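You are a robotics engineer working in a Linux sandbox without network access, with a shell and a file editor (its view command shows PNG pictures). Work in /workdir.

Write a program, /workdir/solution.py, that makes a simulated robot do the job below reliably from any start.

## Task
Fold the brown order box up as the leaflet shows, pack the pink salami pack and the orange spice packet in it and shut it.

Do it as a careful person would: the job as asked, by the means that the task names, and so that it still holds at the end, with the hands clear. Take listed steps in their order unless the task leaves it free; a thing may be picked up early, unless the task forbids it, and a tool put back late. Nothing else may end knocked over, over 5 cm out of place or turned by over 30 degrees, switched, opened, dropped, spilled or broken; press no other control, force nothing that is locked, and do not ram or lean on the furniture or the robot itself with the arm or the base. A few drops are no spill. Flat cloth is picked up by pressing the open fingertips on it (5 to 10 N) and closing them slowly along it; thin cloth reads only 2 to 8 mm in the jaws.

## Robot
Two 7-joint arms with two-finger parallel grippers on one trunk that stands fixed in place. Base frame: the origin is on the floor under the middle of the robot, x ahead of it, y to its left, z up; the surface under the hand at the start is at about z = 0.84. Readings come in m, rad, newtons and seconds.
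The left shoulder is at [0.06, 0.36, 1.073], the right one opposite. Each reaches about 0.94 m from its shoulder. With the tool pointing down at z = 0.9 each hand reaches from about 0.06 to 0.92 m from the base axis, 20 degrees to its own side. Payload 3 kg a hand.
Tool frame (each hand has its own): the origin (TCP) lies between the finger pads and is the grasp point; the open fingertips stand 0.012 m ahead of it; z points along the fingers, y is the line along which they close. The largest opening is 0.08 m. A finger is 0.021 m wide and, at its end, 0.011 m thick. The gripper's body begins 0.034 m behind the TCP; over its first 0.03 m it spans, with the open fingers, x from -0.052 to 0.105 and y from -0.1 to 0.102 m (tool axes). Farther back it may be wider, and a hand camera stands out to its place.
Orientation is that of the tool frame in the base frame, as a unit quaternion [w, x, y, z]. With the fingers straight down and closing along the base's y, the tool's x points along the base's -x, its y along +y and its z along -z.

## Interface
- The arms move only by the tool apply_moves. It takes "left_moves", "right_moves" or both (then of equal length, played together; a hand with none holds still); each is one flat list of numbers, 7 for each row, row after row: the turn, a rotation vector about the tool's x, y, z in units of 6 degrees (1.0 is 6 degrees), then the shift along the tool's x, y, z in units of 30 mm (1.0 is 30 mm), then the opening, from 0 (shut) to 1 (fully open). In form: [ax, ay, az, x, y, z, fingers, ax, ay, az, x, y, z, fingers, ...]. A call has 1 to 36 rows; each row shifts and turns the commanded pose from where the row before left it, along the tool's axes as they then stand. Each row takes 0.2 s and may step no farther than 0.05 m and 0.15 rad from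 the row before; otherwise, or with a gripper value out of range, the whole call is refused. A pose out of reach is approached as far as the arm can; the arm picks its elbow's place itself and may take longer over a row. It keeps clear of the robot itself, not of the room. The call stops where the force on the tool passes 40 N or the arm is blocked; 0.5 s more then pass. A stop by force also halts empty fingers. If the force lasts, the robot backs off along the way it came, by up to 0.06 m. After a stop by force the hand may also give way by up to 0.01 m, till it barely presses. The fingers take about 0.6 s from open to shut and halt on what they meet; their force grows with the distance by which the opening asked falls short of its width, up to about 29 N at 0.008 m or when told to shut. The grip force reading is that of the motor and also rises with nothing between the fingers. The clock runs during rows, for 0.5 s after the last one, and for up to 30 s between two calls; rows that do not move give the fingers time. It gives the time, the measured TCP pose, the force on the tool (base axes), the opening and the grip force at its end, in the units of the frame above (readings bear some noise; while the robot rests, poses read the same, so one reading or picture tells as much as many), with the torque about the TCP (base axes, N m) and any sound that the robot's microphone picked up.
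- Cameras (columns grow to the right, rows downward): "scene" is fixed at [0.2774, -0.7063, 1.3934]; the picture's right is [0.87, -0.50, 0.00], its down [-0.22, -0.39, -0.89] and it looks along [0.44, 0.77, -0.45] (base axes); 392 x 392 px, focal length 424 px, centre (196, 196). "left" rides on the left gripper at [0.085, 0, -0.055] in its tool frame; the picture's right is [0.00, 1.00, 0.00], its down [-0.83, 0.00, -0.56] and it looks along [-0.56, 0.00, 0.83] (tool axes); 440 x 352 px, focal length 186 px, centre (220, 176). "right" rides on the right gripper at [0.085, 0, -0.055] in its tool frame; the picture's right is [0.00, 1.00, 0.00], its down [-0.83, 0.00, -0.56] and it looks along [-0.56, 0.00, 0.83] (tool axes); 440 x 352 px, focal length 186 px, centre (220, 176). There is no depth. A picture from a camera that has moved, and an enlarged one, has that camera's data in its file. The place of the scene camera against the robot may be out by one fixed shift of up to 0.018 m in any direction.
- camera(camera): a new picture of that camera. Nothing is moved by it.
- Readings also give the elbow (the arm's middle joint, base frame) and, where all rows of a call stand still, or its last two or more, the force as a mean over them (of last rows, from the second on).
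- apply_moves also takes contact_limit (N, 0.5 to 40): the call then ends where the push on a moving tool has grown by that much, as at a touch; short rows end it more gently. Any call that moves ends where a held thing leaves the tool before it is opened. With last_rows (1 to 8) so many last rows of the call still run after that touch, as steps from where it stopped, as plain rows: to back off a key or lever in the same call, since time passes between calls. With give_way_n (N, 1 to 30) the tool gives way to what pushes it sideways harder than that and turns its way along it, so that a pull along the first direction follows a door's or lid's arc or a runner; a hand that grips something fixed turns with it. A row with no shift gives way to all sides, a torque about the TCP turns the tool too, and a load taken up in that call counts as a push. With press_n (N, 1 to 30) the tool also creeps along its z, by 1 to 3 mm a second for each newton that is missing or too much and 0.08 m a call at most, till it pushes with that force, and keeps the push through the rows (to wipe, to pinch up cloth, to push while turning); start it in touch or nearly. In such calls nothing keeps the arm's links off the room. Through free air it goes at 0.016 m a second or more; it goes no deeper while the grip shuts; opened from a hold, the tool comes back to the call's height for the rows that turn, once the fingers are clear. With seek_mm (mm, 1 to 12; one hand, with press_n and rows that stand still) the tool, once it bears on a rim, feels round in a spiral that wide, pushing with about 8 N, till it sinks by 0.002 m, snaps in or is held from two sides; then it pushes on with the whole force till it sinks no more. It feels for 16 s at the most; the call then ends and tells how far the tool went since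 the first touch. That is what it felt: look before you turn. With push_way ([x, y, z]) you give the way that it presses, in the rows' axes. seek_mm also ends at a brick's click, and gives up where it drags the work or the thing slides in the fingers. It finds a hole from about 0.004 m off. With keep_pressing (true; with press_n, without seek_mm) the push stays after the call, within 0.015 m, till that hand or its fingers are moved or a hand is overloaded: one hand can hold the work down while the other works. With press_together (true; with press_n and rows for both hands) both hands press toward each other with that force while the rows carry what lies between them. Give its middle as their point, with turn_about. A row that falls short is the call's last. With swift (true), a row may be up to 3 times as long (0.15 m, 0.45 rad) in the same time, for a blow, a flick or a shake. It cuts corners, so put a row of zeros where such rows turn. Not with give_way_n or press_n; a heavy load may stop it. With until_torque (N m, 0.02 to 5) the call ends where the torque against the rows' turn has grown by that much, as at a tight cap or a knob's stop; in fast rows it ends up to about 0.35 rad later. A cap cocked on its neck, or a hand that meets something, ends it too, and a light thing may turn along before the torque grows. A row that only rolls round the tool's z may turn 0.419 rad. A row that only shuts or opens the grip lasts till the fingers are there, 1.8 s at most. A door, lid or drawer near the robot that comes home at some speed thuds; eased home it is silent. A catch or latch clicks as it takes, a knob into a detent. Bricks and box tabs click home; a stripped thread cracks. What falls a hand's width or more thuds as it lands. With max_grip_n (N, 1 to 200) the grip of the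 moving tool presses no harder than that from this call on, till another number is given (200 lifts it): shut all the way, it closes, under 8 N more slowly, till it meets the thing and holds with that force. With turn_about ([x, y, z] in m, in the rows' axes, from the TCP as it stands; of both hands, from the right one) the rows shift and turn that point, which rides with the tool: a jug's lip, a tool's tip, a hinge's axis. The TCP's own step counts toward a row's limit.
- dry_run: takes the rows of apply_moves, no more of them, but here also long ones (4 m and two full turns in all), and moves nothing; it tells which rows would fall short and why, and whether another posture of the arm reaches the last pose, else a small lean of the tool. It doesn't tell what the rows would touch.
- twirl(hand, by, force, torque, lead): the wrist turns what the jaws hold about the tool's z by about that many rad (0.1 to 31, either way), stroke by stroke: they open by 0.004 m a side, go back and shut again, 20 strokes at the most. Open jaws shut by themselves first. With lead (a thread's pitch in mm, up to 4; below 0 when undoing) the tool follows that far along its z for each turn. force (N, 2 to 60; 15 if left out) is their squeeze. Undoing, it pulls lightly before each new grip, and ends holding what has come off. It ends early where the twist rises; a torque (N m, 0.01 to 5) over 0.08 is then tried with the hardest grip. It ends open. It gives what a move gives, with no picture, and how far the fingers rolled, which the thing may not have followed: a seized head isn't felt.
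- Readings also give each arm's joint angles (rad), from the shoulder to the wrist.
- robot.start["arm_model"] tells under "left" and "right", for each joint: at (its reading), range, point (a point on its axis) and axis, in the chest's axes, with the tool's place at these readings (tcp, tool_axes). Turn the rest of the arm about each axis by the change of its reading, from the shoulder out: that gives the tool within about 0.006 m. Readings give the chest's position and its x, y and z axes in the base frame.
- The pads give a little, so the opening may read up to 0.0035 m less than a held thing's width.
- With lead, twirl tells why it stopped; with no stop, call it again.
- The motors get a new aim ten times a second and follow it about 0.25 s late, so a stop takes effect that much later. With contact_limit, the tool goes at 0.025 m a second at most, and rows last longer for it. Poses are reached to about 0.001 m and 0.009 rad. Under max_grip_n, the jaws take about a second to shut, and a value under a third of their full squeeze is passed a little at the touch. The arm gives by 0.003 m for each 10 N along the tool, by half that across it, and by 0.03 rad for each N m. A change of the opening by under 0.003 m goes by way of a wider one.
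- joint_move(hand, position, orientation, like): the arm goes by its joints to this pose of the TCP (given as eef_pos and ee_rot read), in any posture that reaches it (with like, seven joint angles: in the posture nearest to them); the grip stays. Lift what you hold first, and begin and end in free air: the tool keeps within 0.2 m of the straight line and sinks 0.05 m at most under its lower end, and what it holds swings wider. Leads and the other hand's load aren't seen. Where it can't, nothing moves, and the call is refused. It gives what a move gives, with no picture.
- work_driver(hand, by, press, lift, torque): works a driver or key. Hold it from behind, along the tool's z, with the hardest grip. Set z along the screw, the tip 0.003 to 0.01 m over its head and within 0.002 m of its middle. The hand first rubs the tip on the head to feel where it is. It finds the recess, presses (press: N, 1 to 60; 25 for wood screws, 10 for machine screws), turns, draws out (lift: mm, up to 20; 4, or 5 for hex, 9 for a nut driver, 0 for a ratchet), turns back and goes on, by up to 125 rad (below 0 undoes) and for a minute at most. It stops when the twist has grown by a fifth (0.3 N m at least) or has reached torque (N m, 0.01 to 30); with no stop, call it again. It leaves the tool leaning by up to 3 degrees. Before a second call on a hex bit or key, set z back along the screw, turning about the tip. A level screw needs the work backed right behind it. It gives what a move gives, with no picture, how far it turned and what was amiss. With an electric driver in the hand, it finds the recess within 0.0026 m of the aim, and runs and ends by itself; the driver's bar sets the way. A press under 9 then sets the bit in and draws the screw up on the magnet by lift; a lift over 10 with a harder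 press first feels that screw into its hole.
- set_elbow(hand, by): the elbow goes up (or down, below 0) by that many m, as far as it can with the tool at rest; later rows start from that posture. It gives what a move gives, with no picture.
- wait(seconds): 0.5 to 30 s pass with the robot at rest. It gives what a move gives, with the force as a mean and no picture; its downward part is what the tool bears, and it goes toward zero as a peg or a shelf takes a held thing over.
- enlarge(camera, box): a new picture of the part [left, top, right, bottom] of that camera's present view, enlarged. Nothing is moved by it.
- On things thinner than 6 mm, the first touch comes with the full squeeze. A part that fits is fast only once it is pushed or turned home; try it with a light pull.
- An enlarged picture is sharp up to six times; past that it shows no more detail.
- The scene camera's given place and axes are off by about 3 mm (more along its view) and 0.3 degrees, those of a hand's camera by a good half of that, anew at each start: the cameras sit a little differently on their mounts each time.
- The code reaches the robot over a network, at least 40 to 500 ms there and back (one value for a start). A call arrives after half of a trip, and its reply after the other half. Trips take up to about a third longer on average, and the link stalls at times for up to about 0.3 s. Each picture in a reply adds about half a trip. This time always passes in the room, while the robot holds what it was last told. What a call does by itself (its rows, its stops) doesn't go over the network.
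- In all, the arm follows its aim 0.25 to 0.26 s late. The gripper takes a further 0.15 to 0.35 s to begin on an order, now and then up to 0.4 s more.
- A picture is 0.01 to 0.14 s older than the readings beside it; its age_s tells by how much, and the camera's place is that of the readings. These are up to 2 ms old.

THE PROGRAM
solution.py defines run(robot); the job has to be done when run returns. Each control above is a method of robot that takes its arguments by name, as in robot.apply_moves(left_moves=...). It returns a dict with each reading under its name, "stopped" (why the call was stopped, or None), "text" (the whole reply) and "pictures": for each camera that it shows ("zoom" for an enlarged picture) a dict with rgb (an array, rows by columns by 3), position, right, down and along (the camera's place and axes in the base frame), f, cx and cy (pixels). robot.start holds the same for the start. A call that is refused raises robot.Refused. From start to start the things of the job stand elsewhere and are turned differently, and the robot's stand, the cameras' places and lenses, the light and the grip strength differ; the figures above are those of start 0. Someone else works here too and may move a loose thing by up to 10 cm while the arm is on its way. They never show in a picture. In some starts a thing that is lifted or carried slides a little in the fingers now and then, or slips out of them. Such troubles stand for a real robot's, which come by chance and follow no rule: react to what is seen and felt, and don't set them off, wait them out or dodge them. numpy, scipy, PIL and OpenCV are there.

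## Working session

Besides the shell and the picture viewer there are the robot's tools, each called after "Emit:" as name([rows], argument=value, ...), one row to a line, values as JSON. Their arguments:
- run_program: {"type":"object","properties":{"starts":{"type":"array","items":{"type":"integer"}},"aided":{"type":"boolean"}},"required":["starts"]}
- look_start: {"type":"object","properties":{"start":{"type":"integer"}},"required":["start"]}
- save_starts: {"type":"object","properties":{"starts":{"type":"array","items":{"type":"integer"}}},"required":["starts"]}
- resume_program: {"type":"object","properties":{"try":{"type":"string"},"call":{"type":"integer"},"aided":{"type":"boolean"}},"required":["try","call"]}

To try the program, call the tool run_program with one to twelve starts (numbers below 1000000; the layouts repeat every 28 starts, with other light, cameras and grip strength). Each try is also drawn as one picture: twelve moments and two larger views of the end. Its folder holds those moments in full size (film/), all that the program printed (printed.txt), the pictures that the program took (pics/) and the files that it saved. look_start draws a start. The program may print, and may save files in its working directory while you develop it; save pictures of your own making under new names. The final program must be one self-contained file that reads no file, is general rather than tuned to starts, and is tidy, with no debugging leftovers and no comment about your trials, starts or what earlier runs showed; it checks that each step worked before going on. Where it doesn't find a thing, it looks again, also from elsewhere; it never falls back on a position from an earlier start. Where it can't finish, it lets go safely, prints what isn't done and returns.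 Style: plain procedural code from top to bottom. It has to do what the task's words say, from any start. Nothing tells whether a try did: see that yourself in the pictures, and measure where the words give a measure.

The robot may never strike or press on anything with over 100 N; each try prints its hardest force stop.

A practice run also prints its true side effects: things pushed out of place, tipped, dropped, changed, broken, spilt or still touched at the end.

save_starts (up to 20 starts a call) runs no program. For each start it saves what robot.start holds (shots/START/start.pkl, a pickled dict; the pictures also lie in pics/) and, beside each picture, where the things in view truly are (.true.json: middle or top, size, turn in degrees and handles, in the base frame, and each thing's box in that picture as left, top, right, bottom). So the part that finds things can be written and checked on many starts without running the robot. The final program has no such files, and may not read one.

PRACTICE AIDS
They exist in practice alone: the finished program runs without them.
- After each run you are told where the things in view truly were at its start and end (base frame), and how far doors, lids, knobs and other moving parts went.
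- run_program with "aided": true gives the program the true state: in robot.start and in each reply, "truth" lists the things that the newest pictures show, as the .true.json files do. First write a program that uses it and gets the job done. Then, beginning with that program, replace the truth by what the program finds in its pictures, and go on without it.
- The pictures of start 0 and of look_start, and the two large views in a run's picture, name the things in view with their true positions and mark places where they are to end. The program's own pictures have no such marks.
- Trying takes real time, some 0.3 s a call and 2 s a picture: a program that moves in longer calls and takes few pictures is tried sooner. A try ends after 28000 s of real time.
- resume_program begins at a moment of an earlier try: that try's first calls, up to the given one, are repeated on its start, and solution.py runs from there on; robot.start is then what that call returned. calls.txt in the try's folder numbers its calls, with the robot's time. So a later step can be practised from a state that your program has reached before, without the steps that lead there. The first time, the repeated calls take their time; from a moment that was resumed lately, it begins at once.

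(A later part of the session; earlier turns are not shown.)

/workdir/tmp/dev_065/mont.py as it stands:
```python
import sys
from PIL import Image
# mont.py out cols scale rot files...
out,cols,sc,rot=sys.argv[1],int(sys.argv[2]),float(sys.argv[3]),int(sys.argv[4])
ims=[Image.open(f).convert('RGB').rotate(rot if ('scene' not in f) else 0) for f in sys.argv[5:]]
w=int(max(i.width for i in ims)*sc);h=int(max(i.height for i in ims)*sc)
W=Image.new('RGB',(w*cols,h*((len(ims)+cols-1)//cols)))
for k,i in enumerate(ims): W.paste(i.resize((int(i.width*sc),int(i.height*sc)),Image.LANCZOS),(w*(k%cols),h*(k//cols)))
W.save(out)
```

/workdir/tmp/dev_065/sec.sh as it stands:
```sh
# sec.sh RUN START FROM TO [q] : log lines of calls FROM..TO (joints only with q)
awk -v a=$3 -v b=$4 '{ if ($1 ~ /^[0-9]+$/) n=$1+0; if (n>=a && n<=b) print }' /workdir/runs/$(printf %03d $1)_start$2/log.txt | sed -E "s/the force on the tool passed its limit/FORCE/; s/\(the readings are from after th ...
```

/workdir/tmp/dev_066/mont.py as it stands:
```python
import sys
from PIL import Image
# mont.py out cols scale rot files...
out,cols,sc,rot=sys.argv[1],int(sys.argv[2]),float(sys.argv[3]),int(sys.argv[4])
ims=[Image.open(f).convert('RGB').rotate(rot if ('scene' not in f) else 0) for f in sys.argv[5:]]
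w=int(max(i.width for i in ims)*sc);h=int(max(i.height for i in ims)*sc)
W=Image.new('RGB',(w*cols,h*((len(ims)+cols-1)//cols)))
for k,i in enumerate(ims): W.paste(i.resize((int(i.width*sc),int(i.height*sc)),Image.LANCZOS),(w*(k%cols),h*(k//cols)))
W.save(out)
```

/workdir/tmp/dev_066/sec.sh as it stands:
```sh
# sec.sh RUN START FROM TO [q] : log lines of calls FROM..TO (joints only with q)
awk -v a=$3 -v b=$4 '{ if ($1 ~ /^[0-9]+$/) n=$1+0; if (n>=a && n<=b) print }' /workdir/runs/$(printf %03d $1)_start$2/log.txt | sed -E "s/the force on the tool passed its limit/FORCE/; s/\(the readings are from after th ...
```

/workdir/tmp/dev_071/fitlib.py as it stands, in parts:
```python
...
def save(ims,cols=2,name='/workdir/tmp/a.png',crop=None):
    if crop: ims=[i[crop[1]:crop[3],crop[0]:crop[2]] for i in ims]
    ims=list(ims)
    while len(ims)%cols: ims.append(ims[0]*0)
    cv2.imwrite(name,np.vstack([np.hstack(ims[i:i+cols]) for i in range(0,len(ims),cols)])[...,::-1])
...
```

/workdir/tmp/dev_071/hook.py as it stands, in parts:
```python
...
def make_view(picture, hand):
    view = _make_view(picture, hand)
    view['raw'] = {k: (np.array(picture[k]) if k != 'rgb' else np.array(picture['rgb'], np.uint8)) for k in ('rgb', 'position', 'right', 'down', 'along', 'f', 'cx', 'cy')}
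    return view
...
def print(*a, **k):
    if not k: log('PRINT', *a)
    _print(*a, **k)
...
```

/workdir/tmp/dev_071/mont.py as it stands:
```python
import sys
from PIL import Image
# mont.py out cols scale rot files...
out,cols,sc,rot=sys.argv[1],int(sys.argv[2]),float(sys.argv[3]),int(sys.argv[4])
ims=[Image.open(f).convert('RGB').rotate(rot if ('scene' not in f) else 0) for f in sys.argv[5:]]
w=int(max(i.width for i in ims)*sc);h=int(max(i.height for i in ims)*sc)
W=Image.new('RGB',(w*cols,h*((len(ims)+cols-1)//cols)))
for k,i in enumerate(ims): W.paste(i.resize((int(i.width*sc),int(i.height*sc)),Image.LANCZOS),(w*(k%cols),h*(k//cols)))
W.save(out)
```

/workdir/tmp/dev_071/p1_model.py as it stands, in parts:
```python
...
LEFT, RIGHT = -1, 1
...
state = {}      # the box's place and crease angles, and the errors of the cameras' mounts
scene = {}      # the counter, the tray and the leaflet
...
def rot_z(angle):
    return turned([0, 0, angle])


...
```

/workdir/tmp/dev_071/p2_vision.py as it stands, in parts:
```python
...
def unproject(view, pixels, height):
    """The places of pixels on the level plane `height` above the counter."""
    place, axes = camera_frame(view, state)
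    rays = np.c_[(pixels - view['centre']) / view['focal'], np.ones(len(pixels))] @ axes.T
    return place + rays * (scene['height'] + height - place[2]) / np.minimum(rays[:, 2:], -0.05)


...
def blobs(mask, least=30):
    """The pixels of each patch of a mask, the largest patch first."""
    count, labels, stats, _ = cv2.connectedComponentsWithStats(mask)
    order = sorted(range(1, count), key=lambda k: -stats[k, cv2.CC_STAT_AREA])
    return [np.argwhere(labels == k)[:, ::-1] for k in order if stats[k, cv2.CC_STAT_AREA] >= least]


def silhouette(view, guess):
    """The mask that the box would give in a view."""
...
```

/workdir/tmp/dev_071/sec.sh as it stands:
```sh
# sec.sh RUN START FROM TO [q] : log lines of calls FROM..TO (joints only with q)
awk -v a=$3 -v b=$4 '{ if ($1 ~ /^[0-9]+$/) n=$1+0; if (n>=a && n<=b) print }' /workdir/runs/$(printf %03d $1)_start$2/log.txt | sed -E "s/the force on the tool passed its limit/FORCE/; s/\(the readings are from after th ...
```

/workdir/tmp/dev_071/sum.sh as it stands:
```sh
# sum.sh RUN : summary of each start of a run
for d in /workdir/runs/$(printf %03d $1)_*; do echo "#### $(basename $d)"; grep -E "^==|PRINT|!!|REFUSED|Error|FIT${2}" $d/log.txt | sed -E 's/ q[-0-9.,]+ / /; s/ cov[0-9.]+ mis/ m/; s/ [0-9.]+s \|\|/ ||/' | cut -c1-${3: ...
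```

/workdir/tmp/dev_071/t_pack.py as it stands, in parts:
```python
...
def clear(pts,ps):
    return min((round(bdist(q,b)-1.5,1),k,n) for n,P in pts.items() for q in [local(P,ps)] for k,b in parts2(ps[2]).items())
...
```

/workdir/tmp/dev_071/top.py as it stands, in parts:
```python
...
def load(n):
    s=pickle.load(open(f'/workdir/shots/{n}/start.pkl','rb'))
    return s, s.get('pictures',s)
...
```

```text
truly, parts that move: brown order box left front ear turns from 90 (shut) to 0 (open) degrees: -0 at the start, -30.2 to 171 on the way, 89.4 at the end; brown order box front wall turns from 90 (shut) to 0 (open) degrees: 0 at the start, -0.3 to 150.5 on the way, 90.8 at the end; brown order box left outer wall turns from 90 (shut) to 0 (open) degrees: -0 at the start, -1.4 to 90.3 on the way, 89.5 at the end; brown order box left wall top turns from 90 (shut) to 0 (open) degrees: -0 at the start, -0.3 to 93.2 on the way, 90.2 at the end; brown order box right front ear turns from 90 (shut) to 0 (open) degrees: -0 at the start, -30.2 to 167.6 on the way, 89.4 at the end; brown order box left inner wall turns from 90 (shut) to 0 (open) degrees: -0 at the start, -0.4 to 111.5 on the way, 89.1 at the end; brown order box left back ear turns from 90 (shut) to 0 (open) degrees: 0 at the start, -2.9 to 158 on the way, 89.4 at the end; brown order box right outer wall turns from 90 (shut) to 0 (open) degrees: -0 at the start, -0.2 to 90.4 on the way, 89.5 at the end
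The box is folded, packed and shut.

start 42: the program ran to its end; ended at 825 s after 421 calls; force stops 0; side effects: none; picture: runs/072_start42/film.png
truly, at the start (base frame, m): brown order box middle [0.607, 0.181, 0.841], turned -86.0 degrees; pink salami pack middle [0.621, -0.201, 0.853], turned -22.0 degrees; brown order box inside top [0.611, 0.181, 0.843], turned -86.0 degrees; orange spice packet middle [0.662, -0.13, 0.852], turned -31.0 degrees; small steel tray middle [0.639, -0.165, 0.846], turned -26.0 degrees; brown order box left wall top middle [0.597, 0.334, 0.841], turned to -0.0 degrees (shut 90.0, open 0.0); brown order box left inner wall middle [0.595, 0.366, 0.841], turned to -0.0 degrees (shut 90.0, open 0.0); brown order box left outer wall middle [0.599, 0.3, 0.841], turned to -0.0 degrees (shut 90.0, open 0.0); order box leaflet middle [0.873, -0.154, 0.973], turned -89.0 degrees; brown order box left back ear middle [0.676, 0.291, 0.841], turned to 0.0 degrees (shut 90.0, open 0.0); brown order box left front ear middle [0.525, 0.281, 0.841], turned to -0.0 degrees (shut 90.0, open 0.0); brown order box right inner wall middle [0.619, -0.004, 0.841], turned to -0.0 degrees (shut 90.0, open 0.0); brown order box left lid wing middle [0.752, 0.29, 0.841], turned to 0.0 degrees (shut 90.0, open 0.0); brown order box back wall middle [0.684, 0.186, 0.841], turned to -0.0 degrees (shut 90.0, open 0.0); brown order box front wall middle [0.531, 0.176, 0.841], turned to 0.0 degrees (shut 90.0, open 0.0); brown order box right wall top middle [0.617, 0.028, 0.841], turned to -0.0 degrees (shut 90.0, open 0.0)
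truly, at the end (base frame, m): brown order box left wall top middle [0.589, 0.272, 0.902], turned to 91.2 degrees (shut 90.0, open 0.0); brown order box right wall top middle [0.585, 0.101, 0.903], turned to 90.4 degrees (shut 90.0, open 0.0); brown order box left outer wall middle [0.589, 0.275, 0.872], turned to 89.5 degrees (shut 90.0, open 0.0); brown order box left inner wall middle [0.589, 0.268, 0.873], turned to 88.1 degrees (shut 90.0, open 0.0); brown order box right outer wall middle [0.585, 0.098, 0.872], turned to 89.5 degrees (shut 90.0, open 0.0); brown order box right inner wall middle [0.586, 0.105, 0.873], turned to 89.0 degrees (shut 90.0, open 0.0); brown order box lid middle [0.589, 0.186, 0.9], turned to 93.3 degrees (shut 90.0, open 0.0); brown order box back wall middle [0.634, 0.185, 0.872], turned to 89.6 degrees (shut 90.0, open 0.0); brown order box front wall middle [0.541, 0.187, 0.872], turned to 90.9 degrees (shut 90.0, open 0.0); small steel tray middle [0.639, -0.165, 0.846], turned -26.0 degrees; order box leaflet middle [0.873, -0.154, 0.973], turned -89.0 degrees
truly, parts that move: brown order box left wall top turns from 90 (shut) to 0 (open) degrees: -0 at the start, -0.1 to 93.5 on the way, 91.2 at the end; brown order box left inner wall turns from 90 (shut) to 0 (open) degrees: -0 at the start, -0 to 110.4 on the way, 88.1 at the end; brown order box left outer wall turns from 90 (shut) to 0 (open) degrees: -0 at the start, -1.4 to 90.4 on the way, 89.5 at the end; brown order box left back ear turns from 90 (shut) to 0 (open) degrees: 0 at the start, -3 to 161.7 on the way, 89.4 at the end; brown order box left front ear turns from 90 (shut) to 0 (open) degrees: -0 at the start, -32.1 to 163 on the way, 89.4 at the end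; brown order box right inner wall turns from 90 (shut) to 0 (open) degrees: -0 at the start, -0 to 109.8 on the way, 89 at the end; brown order box left lid wing turns from 90 (shut) to 0 (open) degrees: 0 at the start, -0.4 to 172 on the way, 91.2 at the end; brown order box back wall turns from 90 (shut) to 0 (open) degrees: -0 at the start, -0 to 138.1 on the way, 89.6 at the end
The box is folded, packed and shut.

start 43: the program ran to its end; ended at 865 s after 410 calls; force stops 0; side effects: none; picture: runs/072_start43/film.png
truly, at the start (base frame, m): brown order box middle [0.689, 0.268, 0.841], turned -86.0 degrees; pink salami pack middle [0.697, -0.204, 0.853], turned 84.0 degrees; brown order box inside top [0.693, 0.269, 0.843], turned -86.0 degrees; orange spice packet middle [0.617, -0.184, 0.852], turned 75.0 degrees; brown order box front wall middle [0.612, 0.263, 0.841], turned to 0.0 degrees (shut 90.0, open 0.0); brown order box right front ear middle [0.621, 0.159, 0.841], turned to -0.0 degrees (shut 90.0, open 0.0); brown order box left front ear middle [0.606, 0.368, 0.841], turned to -0.0 degrees (shut 90.0, open 0.0); small steel tray middle [0.657, -0.197, 0.846], turned 80.0 degrees; brown order box right outer wall middle [0.697, 0.15, 0.841], turned to -0.0 degrees (shut 90.0, open 0.0); brown order box left outer wall middle [0.681, 0.387, 0.841], turned to -0.0 degrees (shut 90.0, open 0.0); brown order box right wall top middle [0.699, 0.116, 0.841], turned to -0.0 degrees (shut 90.0, open 0.0); brown order box left wall top middle [0.679, 0.421, 0.841], turned to -0.0 degrees (shut 90.0, open 0.0); brown order box right inner wall middle [0.701, 0.083, 0.841], turned to -0.0 degrees (shut 90.0, open 0.0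); brown order box left inner wall middle [0.676, 0.454, 0.841], turned to -0.0 degrees (shut 90.0, open 0.0); brown order box back wall middle [0.766, 0.274, 0.841], turned to -0.0 degrees (shut 90.0, open 0.0); brown order box right back ear middle [0.771, 0.169, 0.841], turned to 0.0 degrees (shut 90.0, open 0.0)
truly, at the end (base frame, m): brown order box middle [0.617, 0.215, 0.841], turned -91.0 degrees; brown order box left wall top middle [0.618, 0.3, 0.902], turned to 91.6 degrees (shut 90.0, open 0.0); brown order box right wall top middle [0.615, 0.13, 0.902], turned to 90.9 degrees (shut 90.0, open 0.0); brown order box left outer wall middle [0.618, 0.304, 0.872], turned to 89.5 degrees (shut 90.0, open 0.0); brown order box left inner wall middle [0.618, 0.296, 0.873], turned to 87.8 degrees (shut 90.0, open 0.0); brown order box right outer wall middle [0.615, 0.127, 0.872], turned to 89.5 degrees (shut 90.0, open 0.0); brown order box right lid wing middle [0.619, 0.139, 0.878], turned to 91.9 degrees (shut 90.0, open 0.0); brown order box right inner wall middle [0.615, 0.134, 0.873], turned to 88.5 degrees (shut 90.0, open 0.0); brown order box lid middle [0.619, 0.215, 0.9], turned to 93.5 degrees (shut 90.0, open 0.0); brown order box back wall middle [0.663, 0.214, 0.872], turned to 89.4 degrees (shut 90.0, open 0.0); brown order box front wall middle [0.571, 0.216, 0.872], turned to 91.1 degrees (shut 90.0, open 0.0); small steel tray middle [0.657, -0.197, 0.846], turned 80.0 degrees; order box leaflet middle [0.912, -0.104, 0.973], turned -92.0 degrees
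truly, parts that move: brown order box front wall turns from 90 (shut) to 0 (open) degrees: 0 at the start, -0.1 to 151.4 on the way, 91.1 at the end; brown order box right front ear turns from 90 (shut) to 0 (open) degrees: -0 at the start, -34.2 to 162.6 on the way, 89.4 at the end; brown order box left front ear turns from 90 (shut) to 0 (open) degrees: -0 at the start, -34.2 to 158.7 on the way, 89.4 at the end; brown order box right outer wall turns from 90 (shut) to 0 (open) degrees: -0 at the start, -0.2 to 90.4 on the way, 89.5 at the end; brown order box left outer wall turns from 90 (shut) to 0 (open) degrees: -0 at the start, -1.4 to 90.4 on the way, 89.5 at the end; brown order box right wall top turns from 90 (shut) to 0 (open) degrees: -0 at the start, -0 to 96.5 on the way, 90.9 at the end; brown order box left wall top turns from 90 (shut) to 0 (open) degrees: -0 at the start, -0.1 to 93.9 on the way, 91.6 at the end; brown order box right inner wall turns from 90 (shut) to 0 (open) degrees: -0 at the start, -0 to 111.1 on the way, 88.5 at the end
The box is folded, packed and shut.

start 46: the program ran to its end; ended at 809 s after 412 calls; force stops 0; side effects: none; picture: runs/072_start46/film.png
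truly, at the start (base frame, m): brown order box middle [0.638, 0.327, 0.841], turned -104.0 degrees; pink salami pack middle [0.667, -0.127, 0.853], turned 162.0 degrees; brown order box inside top [0.642, 0.326, 0.843], turned -104.0 degrees; orange spice packet middle [0.632, -0.201, 0.852], turned 153.0 degrees; small steel tray middle [0.652, -0.164, 0.846], turned 158.0 degrees; brown order box front wall middle [0.563, 0.346, 0.841], turned to 0.0 degrees (shut 90.0, open 0.0); order box leaflet middle [0.877, -0.115, 0.973], turned -90.0 degrees; brown order box right front ear middle [0.539, 0.244, 0.841], turned to -0.0 degrees (shut 90.0, open 0.0); brown order box left front ear middle [0.591, 0.448, 0.841], turned to -0.0 degrees (shut 90.0, open 0.0); brown order box right outer wall middle [0.608, 0.212, 0.841], turned to -0.0 degrees (shut 90.0, open 0.0); brown order box back wall middle [0.712, 0.308, 0.841], turned to -0.0 degrees (shut 90.0, open 0.0); brown order box left outer wall middle [0.667, 0.443, 0.841], turned to -0.0 degrees (shut 90.0, open 0.0); brown order box right wall top middle [0.6, 0.179, 0.841], turned to -0.0 degrees (shut 90.0, open 0.0); brown order box right back ear middle [0.685, 0.207, 0.841], turned to 0.0 degrees (shut 90.0, open 0.0); brown order box left wall top middle [0.676, 0.475, 0.841], turned to -0.0 degrees (shut 90.0, open 0.0); brown order box left back ear middle [0.737, 0.41, 0.841], turned to 0.0 degrees (shut 90.0, open 0.0)
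truly, at the end (base frame, m): brown order box middle [0.586, 0.193, 0.841], turned -91.0 degrees; brown order box left wall top middle [0.587, 0.278, 0.903], turned to 89.1 degrees (shut 90.0, open 0.0); brown order box right wall top middle [0.585, 0.107, 0.903], turned to 88.0 degrees (shut 90.0, open 0.0); brown order box left outer wall middle [0.587, 0.281, 0.872], turned to 89.5 degrees (shut 90.0, open 0.0); brown order box right outer wall middle [0.585, 0.104, 0.872], turned to 89.5 degrees (shut 90.0, open 0.0); brown order box left inner wall middle [0.587, 0.274, 0.873], turned to 90.2 degrees (shut 90.0, open 0.0); brown order box right inner wall middle [0.585, 0.111, 0.873], turned to 91.4 degrees (shut 90.0, open 0.0); brown order box lid middle [0.587, 0.193, 0.9], turned to 92.2 degrees (shut 90.0, open 0.0); brown order box back wall middle [0.632, 0.192, 0.872], turned to 90.8 degrees (shut 90.0, open 0.0); brown order box front wall middle [0.54, 0.193, 0.872], turned to 89.7 degrees (shut 90.0, open 0.0); small steel tray middle [0.652, -0.164, 0.846], turned 158.0 degrees; order box leaflet middle [0.877, -0.115, 0.973], turned -90.0 degrees
truly, parts that move: brown order box front wall turns from 90 (shut) to 0 (open) degrees: 0 at the start, -0.1 to 148 on the way, 89.7 at the end; brown order box right front ear turns from 90 (shut) to 0 (open) degrees: -0 at the start, -23.2 to 167.2 on the way, 89.4 at the end; brown order box left front ear turns from 90 (shut) to 0 (open) degrees: -0 at the start, -23.1 to 165.7 on the way, 89.4 at the end; brown order box right outer wall turns from 90 (shut) to 0 (open) degrees: -0 at the start, -0.2 to 90.4 on the way, 89.5 at the end; brown order box back wall turns from 90 (shut) to 0 (open) degrees: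 -0 at the start, -0 to 137.9 on the way, 90.8 at the end; brown order box left outer wall turns from 90 (shut) to 0 (open) degrees: -0 at the start, -1.4 to 90.4 on the way, 89.5 at the end; brown order box right wall top turns from 90 (shut) to 0 (open) degrees: -0 at the start, -0.1 to 91.2 on the way, 88 at the end; brown order box right back ear turns from 90 (shut) to 0 (open) degrees: 0 at the start, -1.1 to 157.5 on the way, 89.4 at the end
The box is folded, packed and shut.
```

```bash
cd /workdir; mkdir -p tmp/dev_072; cp dev/p*.py tmp/dev_072/; grep -H "!!\|PRINT\|REFUSED" runs/072_*/log.txt | grep -v "heard: click'\]$" | grep -v "folded, packed" | sed -E 's/runs.072_//; s/.log.txt//; s/ q[-0-9.,]+ / /' | cut -c1-230; echo; grep "scene" runs/072_start39/log.txt; grep -n "FIT\|^==" runs/072_start39/log.txt | head -30 | cut -c1-120
```

```text
start28: 368 pack:1401 R 251,16,89.3 F0,-1,1 w0.0 |  !! ['stopped in row 6 (right hand): the held thing left the tool; the commanded pose is now the measured one']
start28:PRINT pack_spice: the right hand was stopped: stopped in row 6 (right hand): the held thing left the tool; the commanded pose is now the measured one
start40: 396 sink_tuck:1494 L -22,-4,76.3 F1,-2,2 w60.7 |  !! ['stopped in row 1 (left hand): the held thing left the tool; the commanded pose is now the measured one']

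  scene {'height': 840.0, 'bearing': -0.3, 'salami pack': [633.3, -286.7], 'spice packet': [647.7, -206.9], 'edge': 501.8, 'tray': [641.9, -243.2], 'leaflet': [749.6, -44.2]} mount [0.0, 0.0, 0.0, 0.0, 0.0, 0.0, 0.0, 0.0, 0.0, 0.0, 0.0, 0.0] blur 0.00
  scene {'height': 840.0, 'bearing': -0.3, 'salami pack': [633.3, -286.7], 'spice packet': [647.7, -206.9], 'edge': 501.8, 'tray': [641.9, -243.2], 'leaflet': [749.6, -44.2]} mount [1.41, -0.1, 2.45, 0.14, -0.1, -0.15, -1.46, -0.57, 1.25, 0.14, 0.07, 0.07] blur -0.42
1:== survey call 0 t=0 real 0s
4: FIT1 l 646,262,-44.0  cov0.97 mis0.15 0.1s || 
23:== lay_blank_ready call 23 t=46.5 real 71s
25: FIT2 l 646,262,-44.0  cov0.97 mis0.15 0.1s || 
31: FIT3 l 640,235,-38.9  cov0.97 mis0.15 0.1s || 
36: FIT4 l 565,180,-52.5  cov0.96 mis0.15 0.1s || 
37:== calibrate call 36 t=71.1 real 113s
49:== raise_back_wall call 52 t=97.3 real 152s
55: FIT5 l 565,181,-52.5  cov0.76 mis0.36 0.8s || 
70: FIT6 l 565,181,-52.1 BW=11 cov0.88 mis0.19 0.2s || 
90: FIT7 lr 544,188,-89.8 BW=70 L=3 TF=1 cov0.95 mis0.12 1.6s || 
91:== fold_front_wall call 94 t=174.2 real 275s
104: FIT8 lr 582,179,-90.7 FW=44 BW=65 L=2 cov0.96 mis0.11 1.6s || 
118: FIT9 lr 583,179,-91.2 FW=83 BW=65 L=2 LFE=-11 RFE=-12 cov0.95 mis0.12 2.2s || 
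119:== build_right_side call 123 t=233.3 real 395s
126: FIT10 r 585,178,-91.0 FW=88 BW=63 L=5 LFE=-11 RFE=-12 cov0.92 mis0.16 0.8s || 
138: FIT11 r 586,178,-91.2 FW=87 BW=53 L=4 LFE=-11 RFE=84 RBE=80 cov0.93 mis0.15 1.4s || 
155: FIT12 r 587,179,-91.0 FW=87 BW=55 L=2 LFE=-12 RFE=85 RBE=80 ROW=46 RWT=37 cov0.93 mis0.18 0.9s || 
172: FIT13 r 586,177,-91.1 FW=83 BW=87 L=9 LFE=-11 RFE=85 RBE=80 ROW=43 RWT=38 cov0.92 mis0.27 0.9s || 
191:== open_lid_wide call 194 t=371.5 real 775s
202: FIT14 lr 587,178,-90.9 FW=83 BW=82 L=-48 TF=-2 LFE=-12 cov0.94 mis0.16 2.4s || 
203:== build_left_side call 206 t=393.4 real 826s
210: FIT15 l 589,178,-91.3 FW=88 BW=82 L=-47 TF=-3 LFE=-12 cov0.95 mis0.14 0.9s || 
222: FIT16 l 590,177,-91.0 FW=88 BW=82 L=-47 TF=-2 LFE=84 LBE=80 cov0.94 mis0.13 1.2s || 
239: FIT17 l 591,177,-91.2 FW=86 BW=83 L=-48 TF=-2 LFE=85 LBE=80 LOW=39 LWT=37 cov0.94 mis0.17 1.0s || 
263: FIT18 lr 589,177,-91.1 FW=87 BW=82 L=-47 TF=-2 cov0.96 mis0.15 1.5s || 
264:== prepare_right_wing call 267 t=506.5 real 1172s
270: FIT19 r 589,176,-90.7 FW=87 BW=82 L=-47 TF=-1 cov0.92 mis0.21 1.1s || 
288: FIT20 lr 590,176,-90.8 FW=87 BW=82 L=-44 RW=89 cov0.96 mis0.16 1.8s || 
289:== prepare_left_wing call 292 t=551.9 real 1268s
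```

View /workdir/runs/072_start39/film.png

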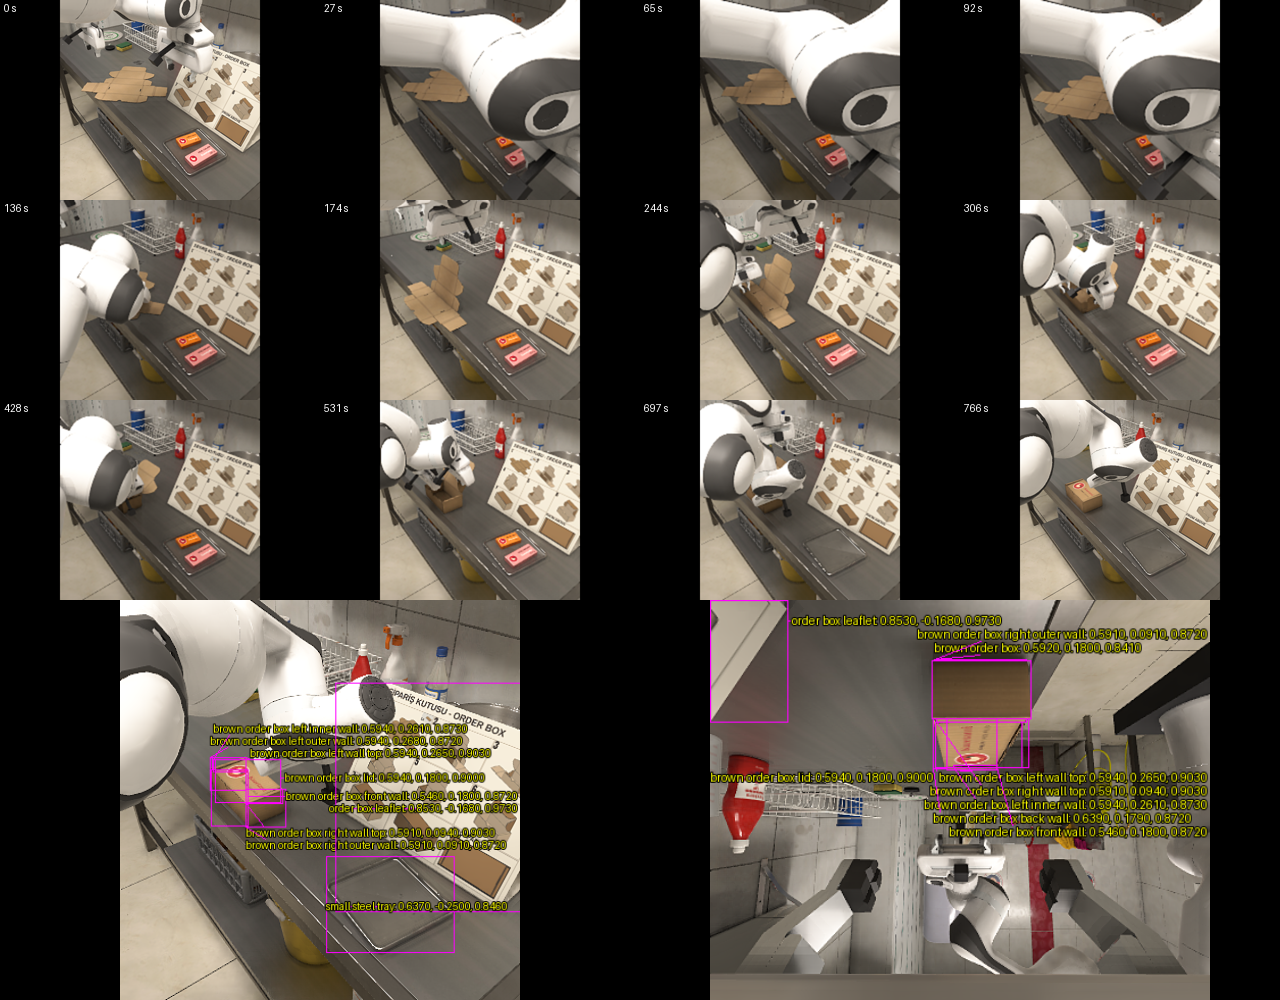

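```bash
cd /workdir; for d in runs/072_* runs/071_*; do echo -n "$(basename $d) "; grep -m1 "scene" $d/log.txt | sed -E "s/.*'bearing': ([-0-9.]+).*'edge': ([0-9.]+), 'tray': (\[[^]]*\]), 'leaflet': (\[[^]]*\]).*/\1 \2 \3 \4/"; done; ls runs/072_start39/film runs/072_start39/pics | head -40; python3 - <<'EOF'
import glob, numpy as np
from PIL import Image
fs=sorted(glob.glob('/workdir/runs/072_start39/film/*.png'))
a0=None
for f in fs:
    a=np.array(Image.open(f).convert('L')).astype(float)
    h,w=a.shape
    r=a[int(h*.3):int(h*.7),int(w*.85):]
    if a0 is not None and r.shape==a0.shape: print(f.split('/')[-1], np.abs(r-a0).mean().round(1))
    else: a0=r
EOF
```

```text
072_start28 0.5 503.2 [643.2, -80.7] [775.2, 2.1]
072_start31 0.6 503.0 [621.8, -94.5] [803.8, 107.7]
072_start34 0.4 552.8 [681.9, -129.3] [825.3, 130.2]
072_start35 0.6 553.4 [717.0, -80.1] [852.6, 109.5]
072_start38 -0.3 552.7 [675.0, -218.6] [824.5, 39.0]
072_start39 -0.3 501.8 [641.9, -243.2] [749.6, -44.2]
072_start40 0.3 501.9 [646.5, -156.8] [797.2, 123.7]
072_start42 -0.2 502.8 [640.4, -161.9] [795.4, 90.1]
072_start43 -0.1 552.2 [654.3, -189.3] [843.2, 161.6]
072_start46 0.2 501.9 [643.0, -165.0] [794.5, 130.1]
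072_start64 0.4 503.3 [640.5, -80.8] [797.6, 165.6]
072_start79 -0.3 602.5 [750.2, -251.7] [861.6, -51.6]
071_start30 0.0 502.4 [663.7, -169.2] [787.6, 76.7]
071_start32 -1.0 504.0 [646.1, -336.4] [800.2, 1.1]
071_start33 -0.4 502.2 [641.7, -228.8] [799.6, 95.7]
071_start36 0.6 503.2 [644.2, -84.9] [798.7, 164.3]
071_start37 0.3 502.0 [646.5, -146.9] [800.4, 188.0]
071_start41 -0.8 503.3 [632.6, -272.3] [803.4, 67.0]
071_start44 -0.8 553.5 [693.4, -292.4] [849.2, -8.8]
071_start45 0.1 552.8 [675.6, -142.1] [850.8, 67.1]
071_start49 0.9 503.5 [628.7, -65.7] [779.0, 176.8]
071_start50 1.0 504.1 [630.1, -30.1] [794.6, 167.9]
071_start51 -0.4 602.4 [749.8, -250.5] [859.0, -50.9]
071_start54 0.6 503.3 [643.5, -86.5] [786.3, 123.1]
runs/072_start39/film:
00_0s.png
01_27s.png
02_65s.png
03_92s.png
04_136s.png
05_174s.png
06_244s.png
07_306s.png
08_428s.png
09_531s.png
10_697s.png
11_766s.png

runs/072_start39/pics:
000_left.json
000_left.png
000_right.json
000_right.png
000_scene.json
000_scene.png
001_left.json
001_left.png
002_right.json
002_right.png
005_left.json
005_left.png
028_right.json
028_right.png
032_left.json
032_left.png
040_left.json
040_left.png
047_left.json
047_left.png
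051_right.json
051_right.png
053_right.json
053_right.png
055_right.json
01_27s.png 0.0
02_65s.png 0.0
03_92s.png 0.0
04_136s.png 0.0
05_174s.png 0.0
06_244s.png 0.0
07_306s.png 0.0
08_428s.png 0.0
09_531s.png 0.0
10_697s.png 0.0
11_766s.png 0.0
```

```bash
cd /workdir; python3 - <<'EOF'
import glob, numpy as np
from PIL import Image
fs=sorted(glob.glob('/workdir/runs/072_start39/film/*.png'))
a0=None
for f in fs:
    a=np.array(Image.open(f).convert('L')).astype(float)
    h,w=a.shape
    r=a[int(h*.28):int(h*.45),int(w*.72):int(w*.8)]
    if a0 is not None and r.shape==a0.shape: print(f.split('/')[-1], a.shape, np.abs(r-a0).mean().round(1))
    else: a0=r
EOF
sh dev/sec.sh 72 39 20 60; python3 dev/mont.py tmp/m.png 3 1 0 runs/072_start39/pics/028_right.png runs/072_start79/pics/028_right.png runs/072_start28/pics/02[6-9]_right.png; ls runs/072_start79/pics | head -20; grep -n "find_leaflet\|camera" runs/072_start39/calls.txt | head
```

```text
01_27s.png (400, 640) 130.1
02_65s.png (400, 640) 124.5
03_92s.png (400, 640) 130.3
04_136s.png (400, 640) 44.0
05_174s.png (400, 640) 26.0
06_244s.png (400, 640) 26.9
07_306s.png (400, 640) 25.1
08_428s.png (400, 640) 39.0
09_531s.png (400, 640) 25.1
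10_697s.png (400, 640) 26.4
11_766s.png (400, 640) 26.3
 20 feel_counter_edge:660 R 182,-439,189.6 F1,1,0 w5.0 | 
 21 go_near:573 R 338,-340,274.1 F-1,1,-1 w79.5 | 
 23 go_near:573 R 392,-715,290.9 F0,-0,-1 w79.5 | 
  scene {'height': 840.0, 'bearing': -0.3, 'salami pack': [633.3, -286.7], 'spice packet': [647.7, -206.9], 'edge': 501.8, 'tray': [641.9, -243.2], 'leaflet': [749.6, -44.2]} mount [0.0, 0.0, 0.0, 0.0, 0.0, 0.0
== lay_blank_ready call 23 t=46.5 real 71s
 24 go_near:573 L -47,6,315.9 F1,1,0 w79.8 | 
 FIT2 l 646,262,-44.0  m0.15 || 
 26 push_blank:797 L -119,204,7.4 F0,0,0 w3.7 | 
 27 push_blank:798 L -114,204,3.2 F-0,-1,0 w3.7 | 
 28 push_blank:798 L -117,205,1.1 F0,-0,-0 w3.7 | 
 29 push_blank:799 L -122,165,40.6 F1,-0,-1 w3.7 | 
 30 go_near:573 L -48,12,316.8 F0,0,-1 w79.7 | 
 FIT3 l 640,235,-38.9  m0.15 || 
 32 push_blank:797 L 42,276,4.7 F0,-0,-0 w3.3 | 
 33 push_blank:798 L 39,278,1.5 F0,-0,0 w3.3 | 
 34 push_blank:799 L 84,166,39.2 F-1,-0,-1 w3.3 | 
 35 go_near:573 L -40,-2,312.7 F-1,0,-0 w79.8 | 
 FIT4 l 565,180,-52.5  m0.15 || 
== calibrate call 36 t=71.1 real 113s
 37 go_near:573 L -351,103,289.5 F1,0,0 w79.8 | 
 38 go_near:573 R -8,-80,284.5 F-0,-1,0 w79.5 | 
 40 go_near:573 R 79,-53,288.3 F0,-1,0 w79.5 | 
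 42 go_near:573 R 124,-20,286.8 F-0,1,1 w79.5 | 
 44 go_near:573 R 471,-537,286.2 F-0,0,-0 w79.5 | 
 45 swing_to:511 R 471,-536,286.5 F0,-1,0 w79.5 | 
 46 go_near:573 L 9,-7,270.4 F-0,0,0 w79.8 | 
 48 go_near:573 L -52,17,268.7 F1,-0,0 w79.8 | 
 50 go_near:573 L -51,82,270.4 F-0,-1,1 w79.8 | 
 52 go_near:573 L -174,21,347.4 F-0,0,0 w79.8 | 
  scene {'height': 840.0, 'bearing': -0.3, 'salami pack': [633.3, -286.7], 'spice packet': [647.7, -206.9], 'edge': 501.8, 'tray': [641.9, -243.2], 'leaflet': [749.6, -44.2]} mount [1.41, -0.1, 2.45, 0.14, -0.1
== raise_back_wall call 52 t=97.3 real 152s
 53 go_near:573 R 116,-39,228.6 F0,-0,-1 w3.9 | 
 54 swing_to:511 R 60,-20,150.6 F-0,-0,-1 w3.9 | 
 55 hold_base:837 R -29,7,18.8 F1,0,0 w3.9 | 
 56 bear_down:535 R -30,7,7.1 F1,-3,15 w3.9 | 
 57 go_near:573 L -177,21,349.0 F0,0,1 w79.8 | 
 FIT5 l 565,181,-52.5  m0.36 || 
 59 lift_lid_end:860 L -112,207,7.0 F-0,0,0 w4.1 | 
 60 lift_lid_end:861 L -107,203,2.7 F-0,-0,0 w4.1 | 
000_left.json
000_left.png
000_right.json
000_right.png
000_scene.json
000_scene.png
001_left.json
001_left.png
002_right.json
002_right.png
006_left.json
006_left.png
029_right.json
029_right.png
033_left.json
033_left.png
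041_left.json
041_left.png
049_left.json
049_left.png
1:1 0.1 s camera
2:2 0.8 s camera
5:5 4.5 s camera
22:22 43.3 s camera
25:25 49.2 s camera
31:31 60.2 s camera
36:36 71.2 s camera
39:39 77.5 s camera
41:41 80.1 s camera
43:43 81.8 s cameraTraceback (most recent call last):
  File "/workdir/dev/mont.py", line 5, in <module>
    ims=[Image.open(f).convert('RGB').rotate(rot if ('scene' not in f) else 0) for f in sys.argv[5:]]
         ~~~~~~~~~~^^^
    fp = builtins.open(filename, "rb")
FileNotFoundError: [Errno 2] No such file or directory: 'runs/072_start79/pics/028_right.png'
```

```bash
cd /workdir; python3 - <<'EOF'
import glob, numpy as np
from PIL import Image
fs=sorted(glob.glob('/workdir/runs/072_start39/film/*.png'))
ims=[Image.open(fs[i]).convert('RGB').crop((330,60,520,300)).resize((380,480)) for i in (0,4,5,6)]
W=Image.new('RGB',(1520,480+352))
for k,i in enumerate(ims): W.paste(i,(380*k,0))
for k,s in enumerate((39,79,28)):
    f=[x for x in sorted(glob.glob(f'/workdir/runs/072_start{s}/pics/*_right.png')) if 20<int(x.split('/')[-1][:3])<40][0]
    W.paste(Image.open(f).convert('RGB'),(440*k,480))
W.save('/workdir/tmp/m.png')
EOF
```

```text
(no output)
```

View /workdir/tmp/m.png

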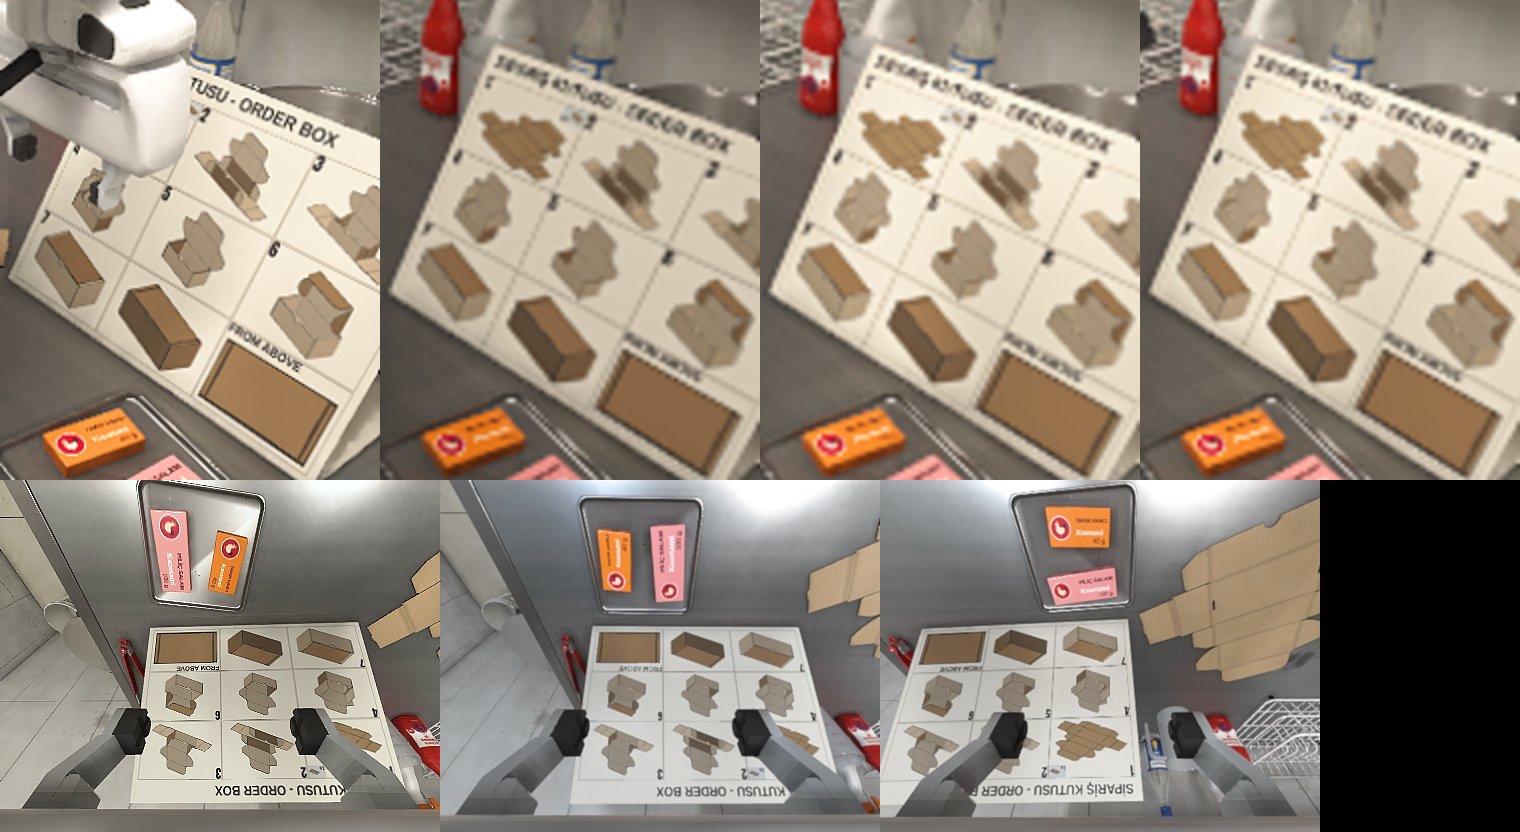

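```bash
cd /workdir; ls shots | tr '\n' ' '; ls shots/11 shots/11/pics; python3 - <<'EOF'
import json,glob
for f in glob.glob('/workdir/shots/11/pics/*.true.json'):
    d=json.load(open(f)); d=d['things'] if isinstance(d,dict) else d
    for t in d:
        if 'leaflet' in t['name']: print(f,t)
EOF
cat runs/072_start39/pics/028_right.json; echo; cat dev/fitlib.py | head -40
```

```text
0 1 10 11 12 13 14 15 16 17 18 19 2 20 21 22 23 24 25 26 27 3 4 5 6 7 8 9 shots/11:
pics
start.pkl

shots/11/pics:
000_left.json
000_left.png
000_left.true.json
000_right.json
000_right.png
000_right.true.json
000_scene.json
000_scene.png
000_scene.true.json
{"position": [0.5615, -0.217, 1.17], "right": [0.006, 1.0, 0.0003], "down": [0.7498, -0.0047, 0.6616], "along": [0.6616, -0.0039, -0.7498], "f": 185.8, "cx": 220.0, "cy": 176.0, "age_s": 0.032}
import sys,time,glob,pickle
exec(''.join(open(f).read()+'\n' for f in sorted(glob.glob('/workdir/dev/p[1-2]_*.py'))))
def short(name):
    if isinstance(name, str): return {'front wall': 'FW', 'back wall': 'BW', 'lid': 'L', 'tuck': 'TF'}.get(name, name)
    return 'LR'[name[1] > 0] + {'front ear': 'FE', 'back ear': 'BE', 'wing': 'W', 'outer wall': 'OW', 'wall top': 'WT', 'inner wall': 'IW'}[name[0]]
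def load_fit(run,k=0):
    d=pickle.load(open(glob.glob(f'/workdir/runs/{run:03d}_*/fit{k:03d}.pkl')[0],'rb')) if not isinstance(run,str) else pickle.load(open(run,'rb'))
    scene.clear();scene.update(d['scene']);state.clear();state.update(d['before']);done.clear();done.update(d['done']);reading.update(d['reading'])
    d['V']=[make_view(p,h) for p,h in d['views']]
    return d
def overlay(d,guess,colour=(0,255,0),sc=2,ims=None):
    out=[]
    for i,(v,(p,h)) in enumerate(zip(d['V'],d['views'])):
        im=cv2.resize(p['rgb'],None,fx=sc,fy=sc,interpolation=cv2.INTER_CUBIC) if ims is None else ims[i]
        if guess:
          for name,(axes,origin) in panel_frames(guess).items():
            o=PANELS[name][3]; c=project(v,np.c_[o,np.full(len(o),1.5)]@axes.T+origin,guess)
            cv2.polylines(im,[np.round(((c+.5)*sc-.5)*8).astype(np.int32)],True,colour,1,cv2.LINE_AA,3)
        out.append(im)
    return out
def save(ims,cols=2,name='/workdir/tmp/a.png',crop=None):
    if crop: ims=[i[crop[1]:crop[3],crop[0]:crop[2]] for i in ims]
    ims=list(ims)
    while len(ims)%cols: ims.append(ims[0]*0)
    cv2.imwrite(name,np.vstack([np.hstack(ims[i:i+cols]) for i in range(0,len(ims),cols)])[...,::-1])
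def errs(d,lim=2.5):
    t=d['true'];e=''
    if 'x' in t: e=f"{state['x'] - t['x']:.1f},{state['y'] - t['y']:.1f},{(state['yaw'] - t['yaw'] + 180) % 360 - 180:.1f} "
    return e+' '.join(f'{short(n)}{state[n] - t[n]:+.0f}' for n in CREASES if n in t and abs(state[n] - t[n]) > lim and n not in done)
```

```bash
cd /workdir; cat > dev/t_leaf.py <<'EOF'
exec(open('/workdir/dev/fitlib.py').read())
import json
from PIL import Image
def cases():
    for d in sorted(glob.glob('/workdir/runs/06[5-9]_*')+glob.glob('/workdir/runs/07*_*')):
        try: at=pickle.load(open(d+'/at_lay_blank_ready.pkl','rb'))
        except Exception: continue
        for f in sorted(glob.glob(d+'/pics/*_right.json')):
            j=json.load(open(f))
            if abs(j['position'][2]-1.17)<0.01 and j['along'][0]>0.6 and int(f.split('/')[-1][:3])>10:
                j['rgb']=np.array(Image.open(f[:-4]+'png').convert('RGB')); break
        else: continue
        scene.clear(); scene.update(at['scene']); state.clear(); state.update(at['state'])
        yield d, make_view(j,RIGHT), j
if __name__=='__main__':
  seen=set()
  for d,view,j in cases():
    s=int(d.split('start')[1]); 
    if (s%28) in seen and s<28: continue
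    seen.add(s%28)
    frame=rot_z(scene['bearing'])
    box_mask = cv2.dilate(silhouette(view, state), np.ones((11, 11), np.uint8))
    dr=[unproject(view, p, 0) @ frame for p in blobs(view['card'] & ~box_mask, 150)]
    print(s%28,s,'tray y %.0f'%scene['tray'][1],'est',scene['leaflet'].round(),' | '.join(f"{p[:,0].min()-scene['edge']:.0f} {p[:,1].min():.0f}..{p[:,1].max():.0f}" for p in sorted(dr,key=lambda p:p[:,1].max()) if p[:,0].min()-scene['edge']<380))
EOF
python3 dev/t_leaf.py | sort -n; grep -l leaflet shots/*/pics/*.true.json | head -3; python3 - <<'EOF'
import json,glob
for f in sorted(glob.glob('/workdir/shots/*/pics/*scene.true.json'))[:12]:
    d=json.load(open(f)); d=d['things'] if isinstance(d,dict) else d
    for t in d:
        if 'leaflet' in t['name']: print(f[15:18],t)
EOF
```

```text
0 0 tray y -81 est [772.   3.] 281 -491..-300 | 279 -296..-175 | 303 -128..-22
0 28 tray y -81 est [775.   2.] 286 -492..-302 | 282 -296..-177 | 307 -129..-23
2 2 tray y -168 est [781.  81.] 286 -416..-245 | 284 -227..-106 | 314 -57..56
2 30 tray y -169 est [788.  77.] 292 -414..-246 | 292 -226..-109 | 320 -58..52
3 3 tray y -96 est [802. 107.] 296 -384..-209 | 299 -194..-78 | 334 -26..82
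3 31 tray y -94 est [804. 108.] 300 -387..-211 | 301 -196..-77 | 336 -25..83
4 32 tray y -336 est [800.   1.] 302 -483..-334 | 303 -303..-186 | 331 -135..-24
4 4 tray y -332 est [797.   2.] 299 -482..-330 | 298 -302..-184 | 328 -134..-23
5 33 tray y -229 est [800.  96.] 302 -395..-241 | 302 -211..-94 | 332 -42..71
5 5 tray y -227 est [799.  91.] 303 -392..-239 | 302 -211..-95 | 332 -44..66
6 34 tray y -129 est [825. 130.] 282 -356..-192 | 280 -171..-55 | 307 -4..105
6 6 tray y -133 est [825. 129.] 284 -353..-194 | 285 -169..-56 | 307 -4..104
7 35 tray y -80 est [853. 109.] 298 -386..-209 | 301 -194..-78 | 334 -24..84
7 7 tray y -85 est [848. 107.] 295 -386..-209 | 296 -194..-76 | 330 -28..82
8 36 tray y -85 est [799. 164.] 295 -327..-157 | 297 -138..-21 | 331 29..139
8 64 tray y -81 est [798. 166.] 297 -317..-153 | 299 -133..-18 | 329 34..141
8 8 tray y -79 est [798. 169.] 296 -319..-153 | 300 -132..-18 | 330 36..144
9 37 tray y -147 est [800. 188.] 300 -304..-148 | 299 -120..1 | 333 49..163
9 9 tray y -145 est [795. 183.] 298 -297..-147 | 298 -119..-1 | 328 48..158
10 10 tray y -223 est [828.  35.] 289 -455..-291 | 286 -269..-152 | 311 -101..10
10 38 tray y -219 est [824.  39.] 290 -448..-287 | 285 -264..-148 | 307 -95..14
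11 11 tray y -245 est [752. -50.] 288 -373..-224 | 285 -195..-75 | 312 -24..88
11 39 tray y -243 est [750. -44.] 285 -374..-221 | 283 -195..-69 | 309 -25..90
12 12 tray y -155 est [799. 124.] 297 -362..-200 | 298 -178..-61 | 332 -10..99
12 40 tray y -157 est [797. 124.] 295 -360..-200 | 296 -178..-62 | 330 -9..99
13 13 tray y -269 est [799.  73.] 302 -417..-263 | 298 -236..-115 | 331 -66..48
13 41 tray y -272 est [803.  67.] 306 -419..-269 | 305 -239..-121 | 335 -70..42
14 14 tray y -164 est [792.  84.] 299 -402..-238 | 296 -216..-101 | 324 -49..59
14 42 tray y -162 est [795.  90.] 300 -402..-236 | 297 -215..-97 | 328 -45..65
15 15 tray y -193 est [845. 155.] 282 -325..-177 | 288 -149..-31 | 328 21..130
15 43 tray y -189 est [843. 162.] 281 -325..-174 | 288 -144..-26 | 326 25..137
16 16 tray y -290 est [853.  -7.] 303 -495..-335 | 302 -310..-193 | 335 -142..-32
16 44 tray y -292 est [849.  -9.] 301 -496..-335 | 302 -311..-195 | 331 -143..-34
17 17 tray y -147 est [852.  65.] 300 -423..-253 | 299 -235..-120 | 334 -67..40
17 45 tray y -142 est [851.  67.] 297 -422..-251 | 300 -234..-118 | 333 -66..42
18 18 tray y -167 est [803. 130.] 304 -358..-199 | 305 -174..-58 | 336 -5..105
18 46 tray y -165 est [794. 130.] 293 -357..-198 | 295 -173..-56 | 328 -7..105
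19 19 tray y -145 est [795.  66.] 296 -417..-249 | 296 -231..-118 | 328 -65..41
20 20 tray y -219 est [798.  34.] 301 -455..-288 | 301 -269..-152 | 330 -102..9
21 21 tray y -67 est [782. 179.] 277 -308..-143 | 282 -122..-7 | 313 46..154
21 49 tray y -66 est [779. 177.] 273 -305..-140 | 278 -122..-9 | 311 45..152
22 22 tray y -33 est [794. 165.] 271 -326..-150 | 284 -135..-19 | 325 33..140
22 50 tray y -30 est [795. 168.] 273 -325..-144 | 283 -132..-15 | 326 34..143
23 23 tray y -251 est [861. -53.] 292 -376..-227 | 293 -198..-78 | 325 -28..85
23 51 tray y -250 est [859. -51.] 292 -375..-225 | 292 -196..-76 | 324 -27..85
23 79 tray y -252 est [862. -52.] 292 -375..-227 | 294 -196..-77 | 323 -24..87
24 24 tray y -114 est [796. 117.] 297 -371..-203 | 297 -185..-69 | 328 -16..92
25 25 tray y -216 est [800.  93.] 300 -394..-238 | 300 -211..-94 | 333 -42..68
26 26 tray y -85 est [788. 122.] 292 -367..-194 | 291 -179..-63 | 319 -10..97
26 54 tray y -86 est [786. 123.] 289 -371..-197 | 287 -181..-64 | 318 -11..98
27 27 tray y -163 est [796.  72.] 301 -416..-251 | 301 -227..-113 | 328 -60..47
shots/0/pics/000_left.true.json
shots/0/pics/000_right.true.json
shots/0/pics/000_scene.true.json
0/p {'name': 'order box leaflet', 'centre': [0.859, -0.193, 0.973], 'size': [0.42, 0.193, 0.265], 'yaw': -87.0, 'tilt': 0, 'foot_top_z': [0.84, 1.105], 'box': [220, 121, 392, 349]}
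1/p {'name': 'order box leaflet', 'centre': [0.737, 0.503, 0.973], 'size': [0.42, 0.193, 0.265], 'yaw': -45.0, 'tilt': 0, 'foot_top_z': [0.84, 1.105], 'box': [166, 4, 345, 157]}
13/ {'name': 'order box leaflet', 'centre': [0.875, -0.199, 0.973], 'size': [0.42, 0.193, 0.265], 'yaw': -90.0, 'tilt': 0, 'foot_top_z': [0.84, 1.105], 'box': [208, 25, 392, 297]}
15/ {'name': 'order box leaflet', 'centre': [0.912, -0.104, 0.973], 'size': [0.42, 0.193, 0.265], 'yaw': -92.0, 'tilt': 0, 'foot_top_z': [0.84, 1.105], 'box': [205, 88, 392, 234]}
17/ {'name': 'order box leaflet', 'centre': [0.927, -0.165, 0.973], 'size': [0.42, 0.193, 0.265], 'yaw': -90.0, 'tilt': 0, 'foot_top_z': [0.84, 1.105], 'box': [220, 66, 392, 268]}
18/ {'name': 'order box leaflet', 'centre': [0.877, -0.115, 0.973], 'size': [0.42, 0.193, 0.265], 'yaw': -90.0, 'tilt': 0, 'foot_top_z': [0.84, 1.105], 'box': [202, 58, 392, 274]}
```

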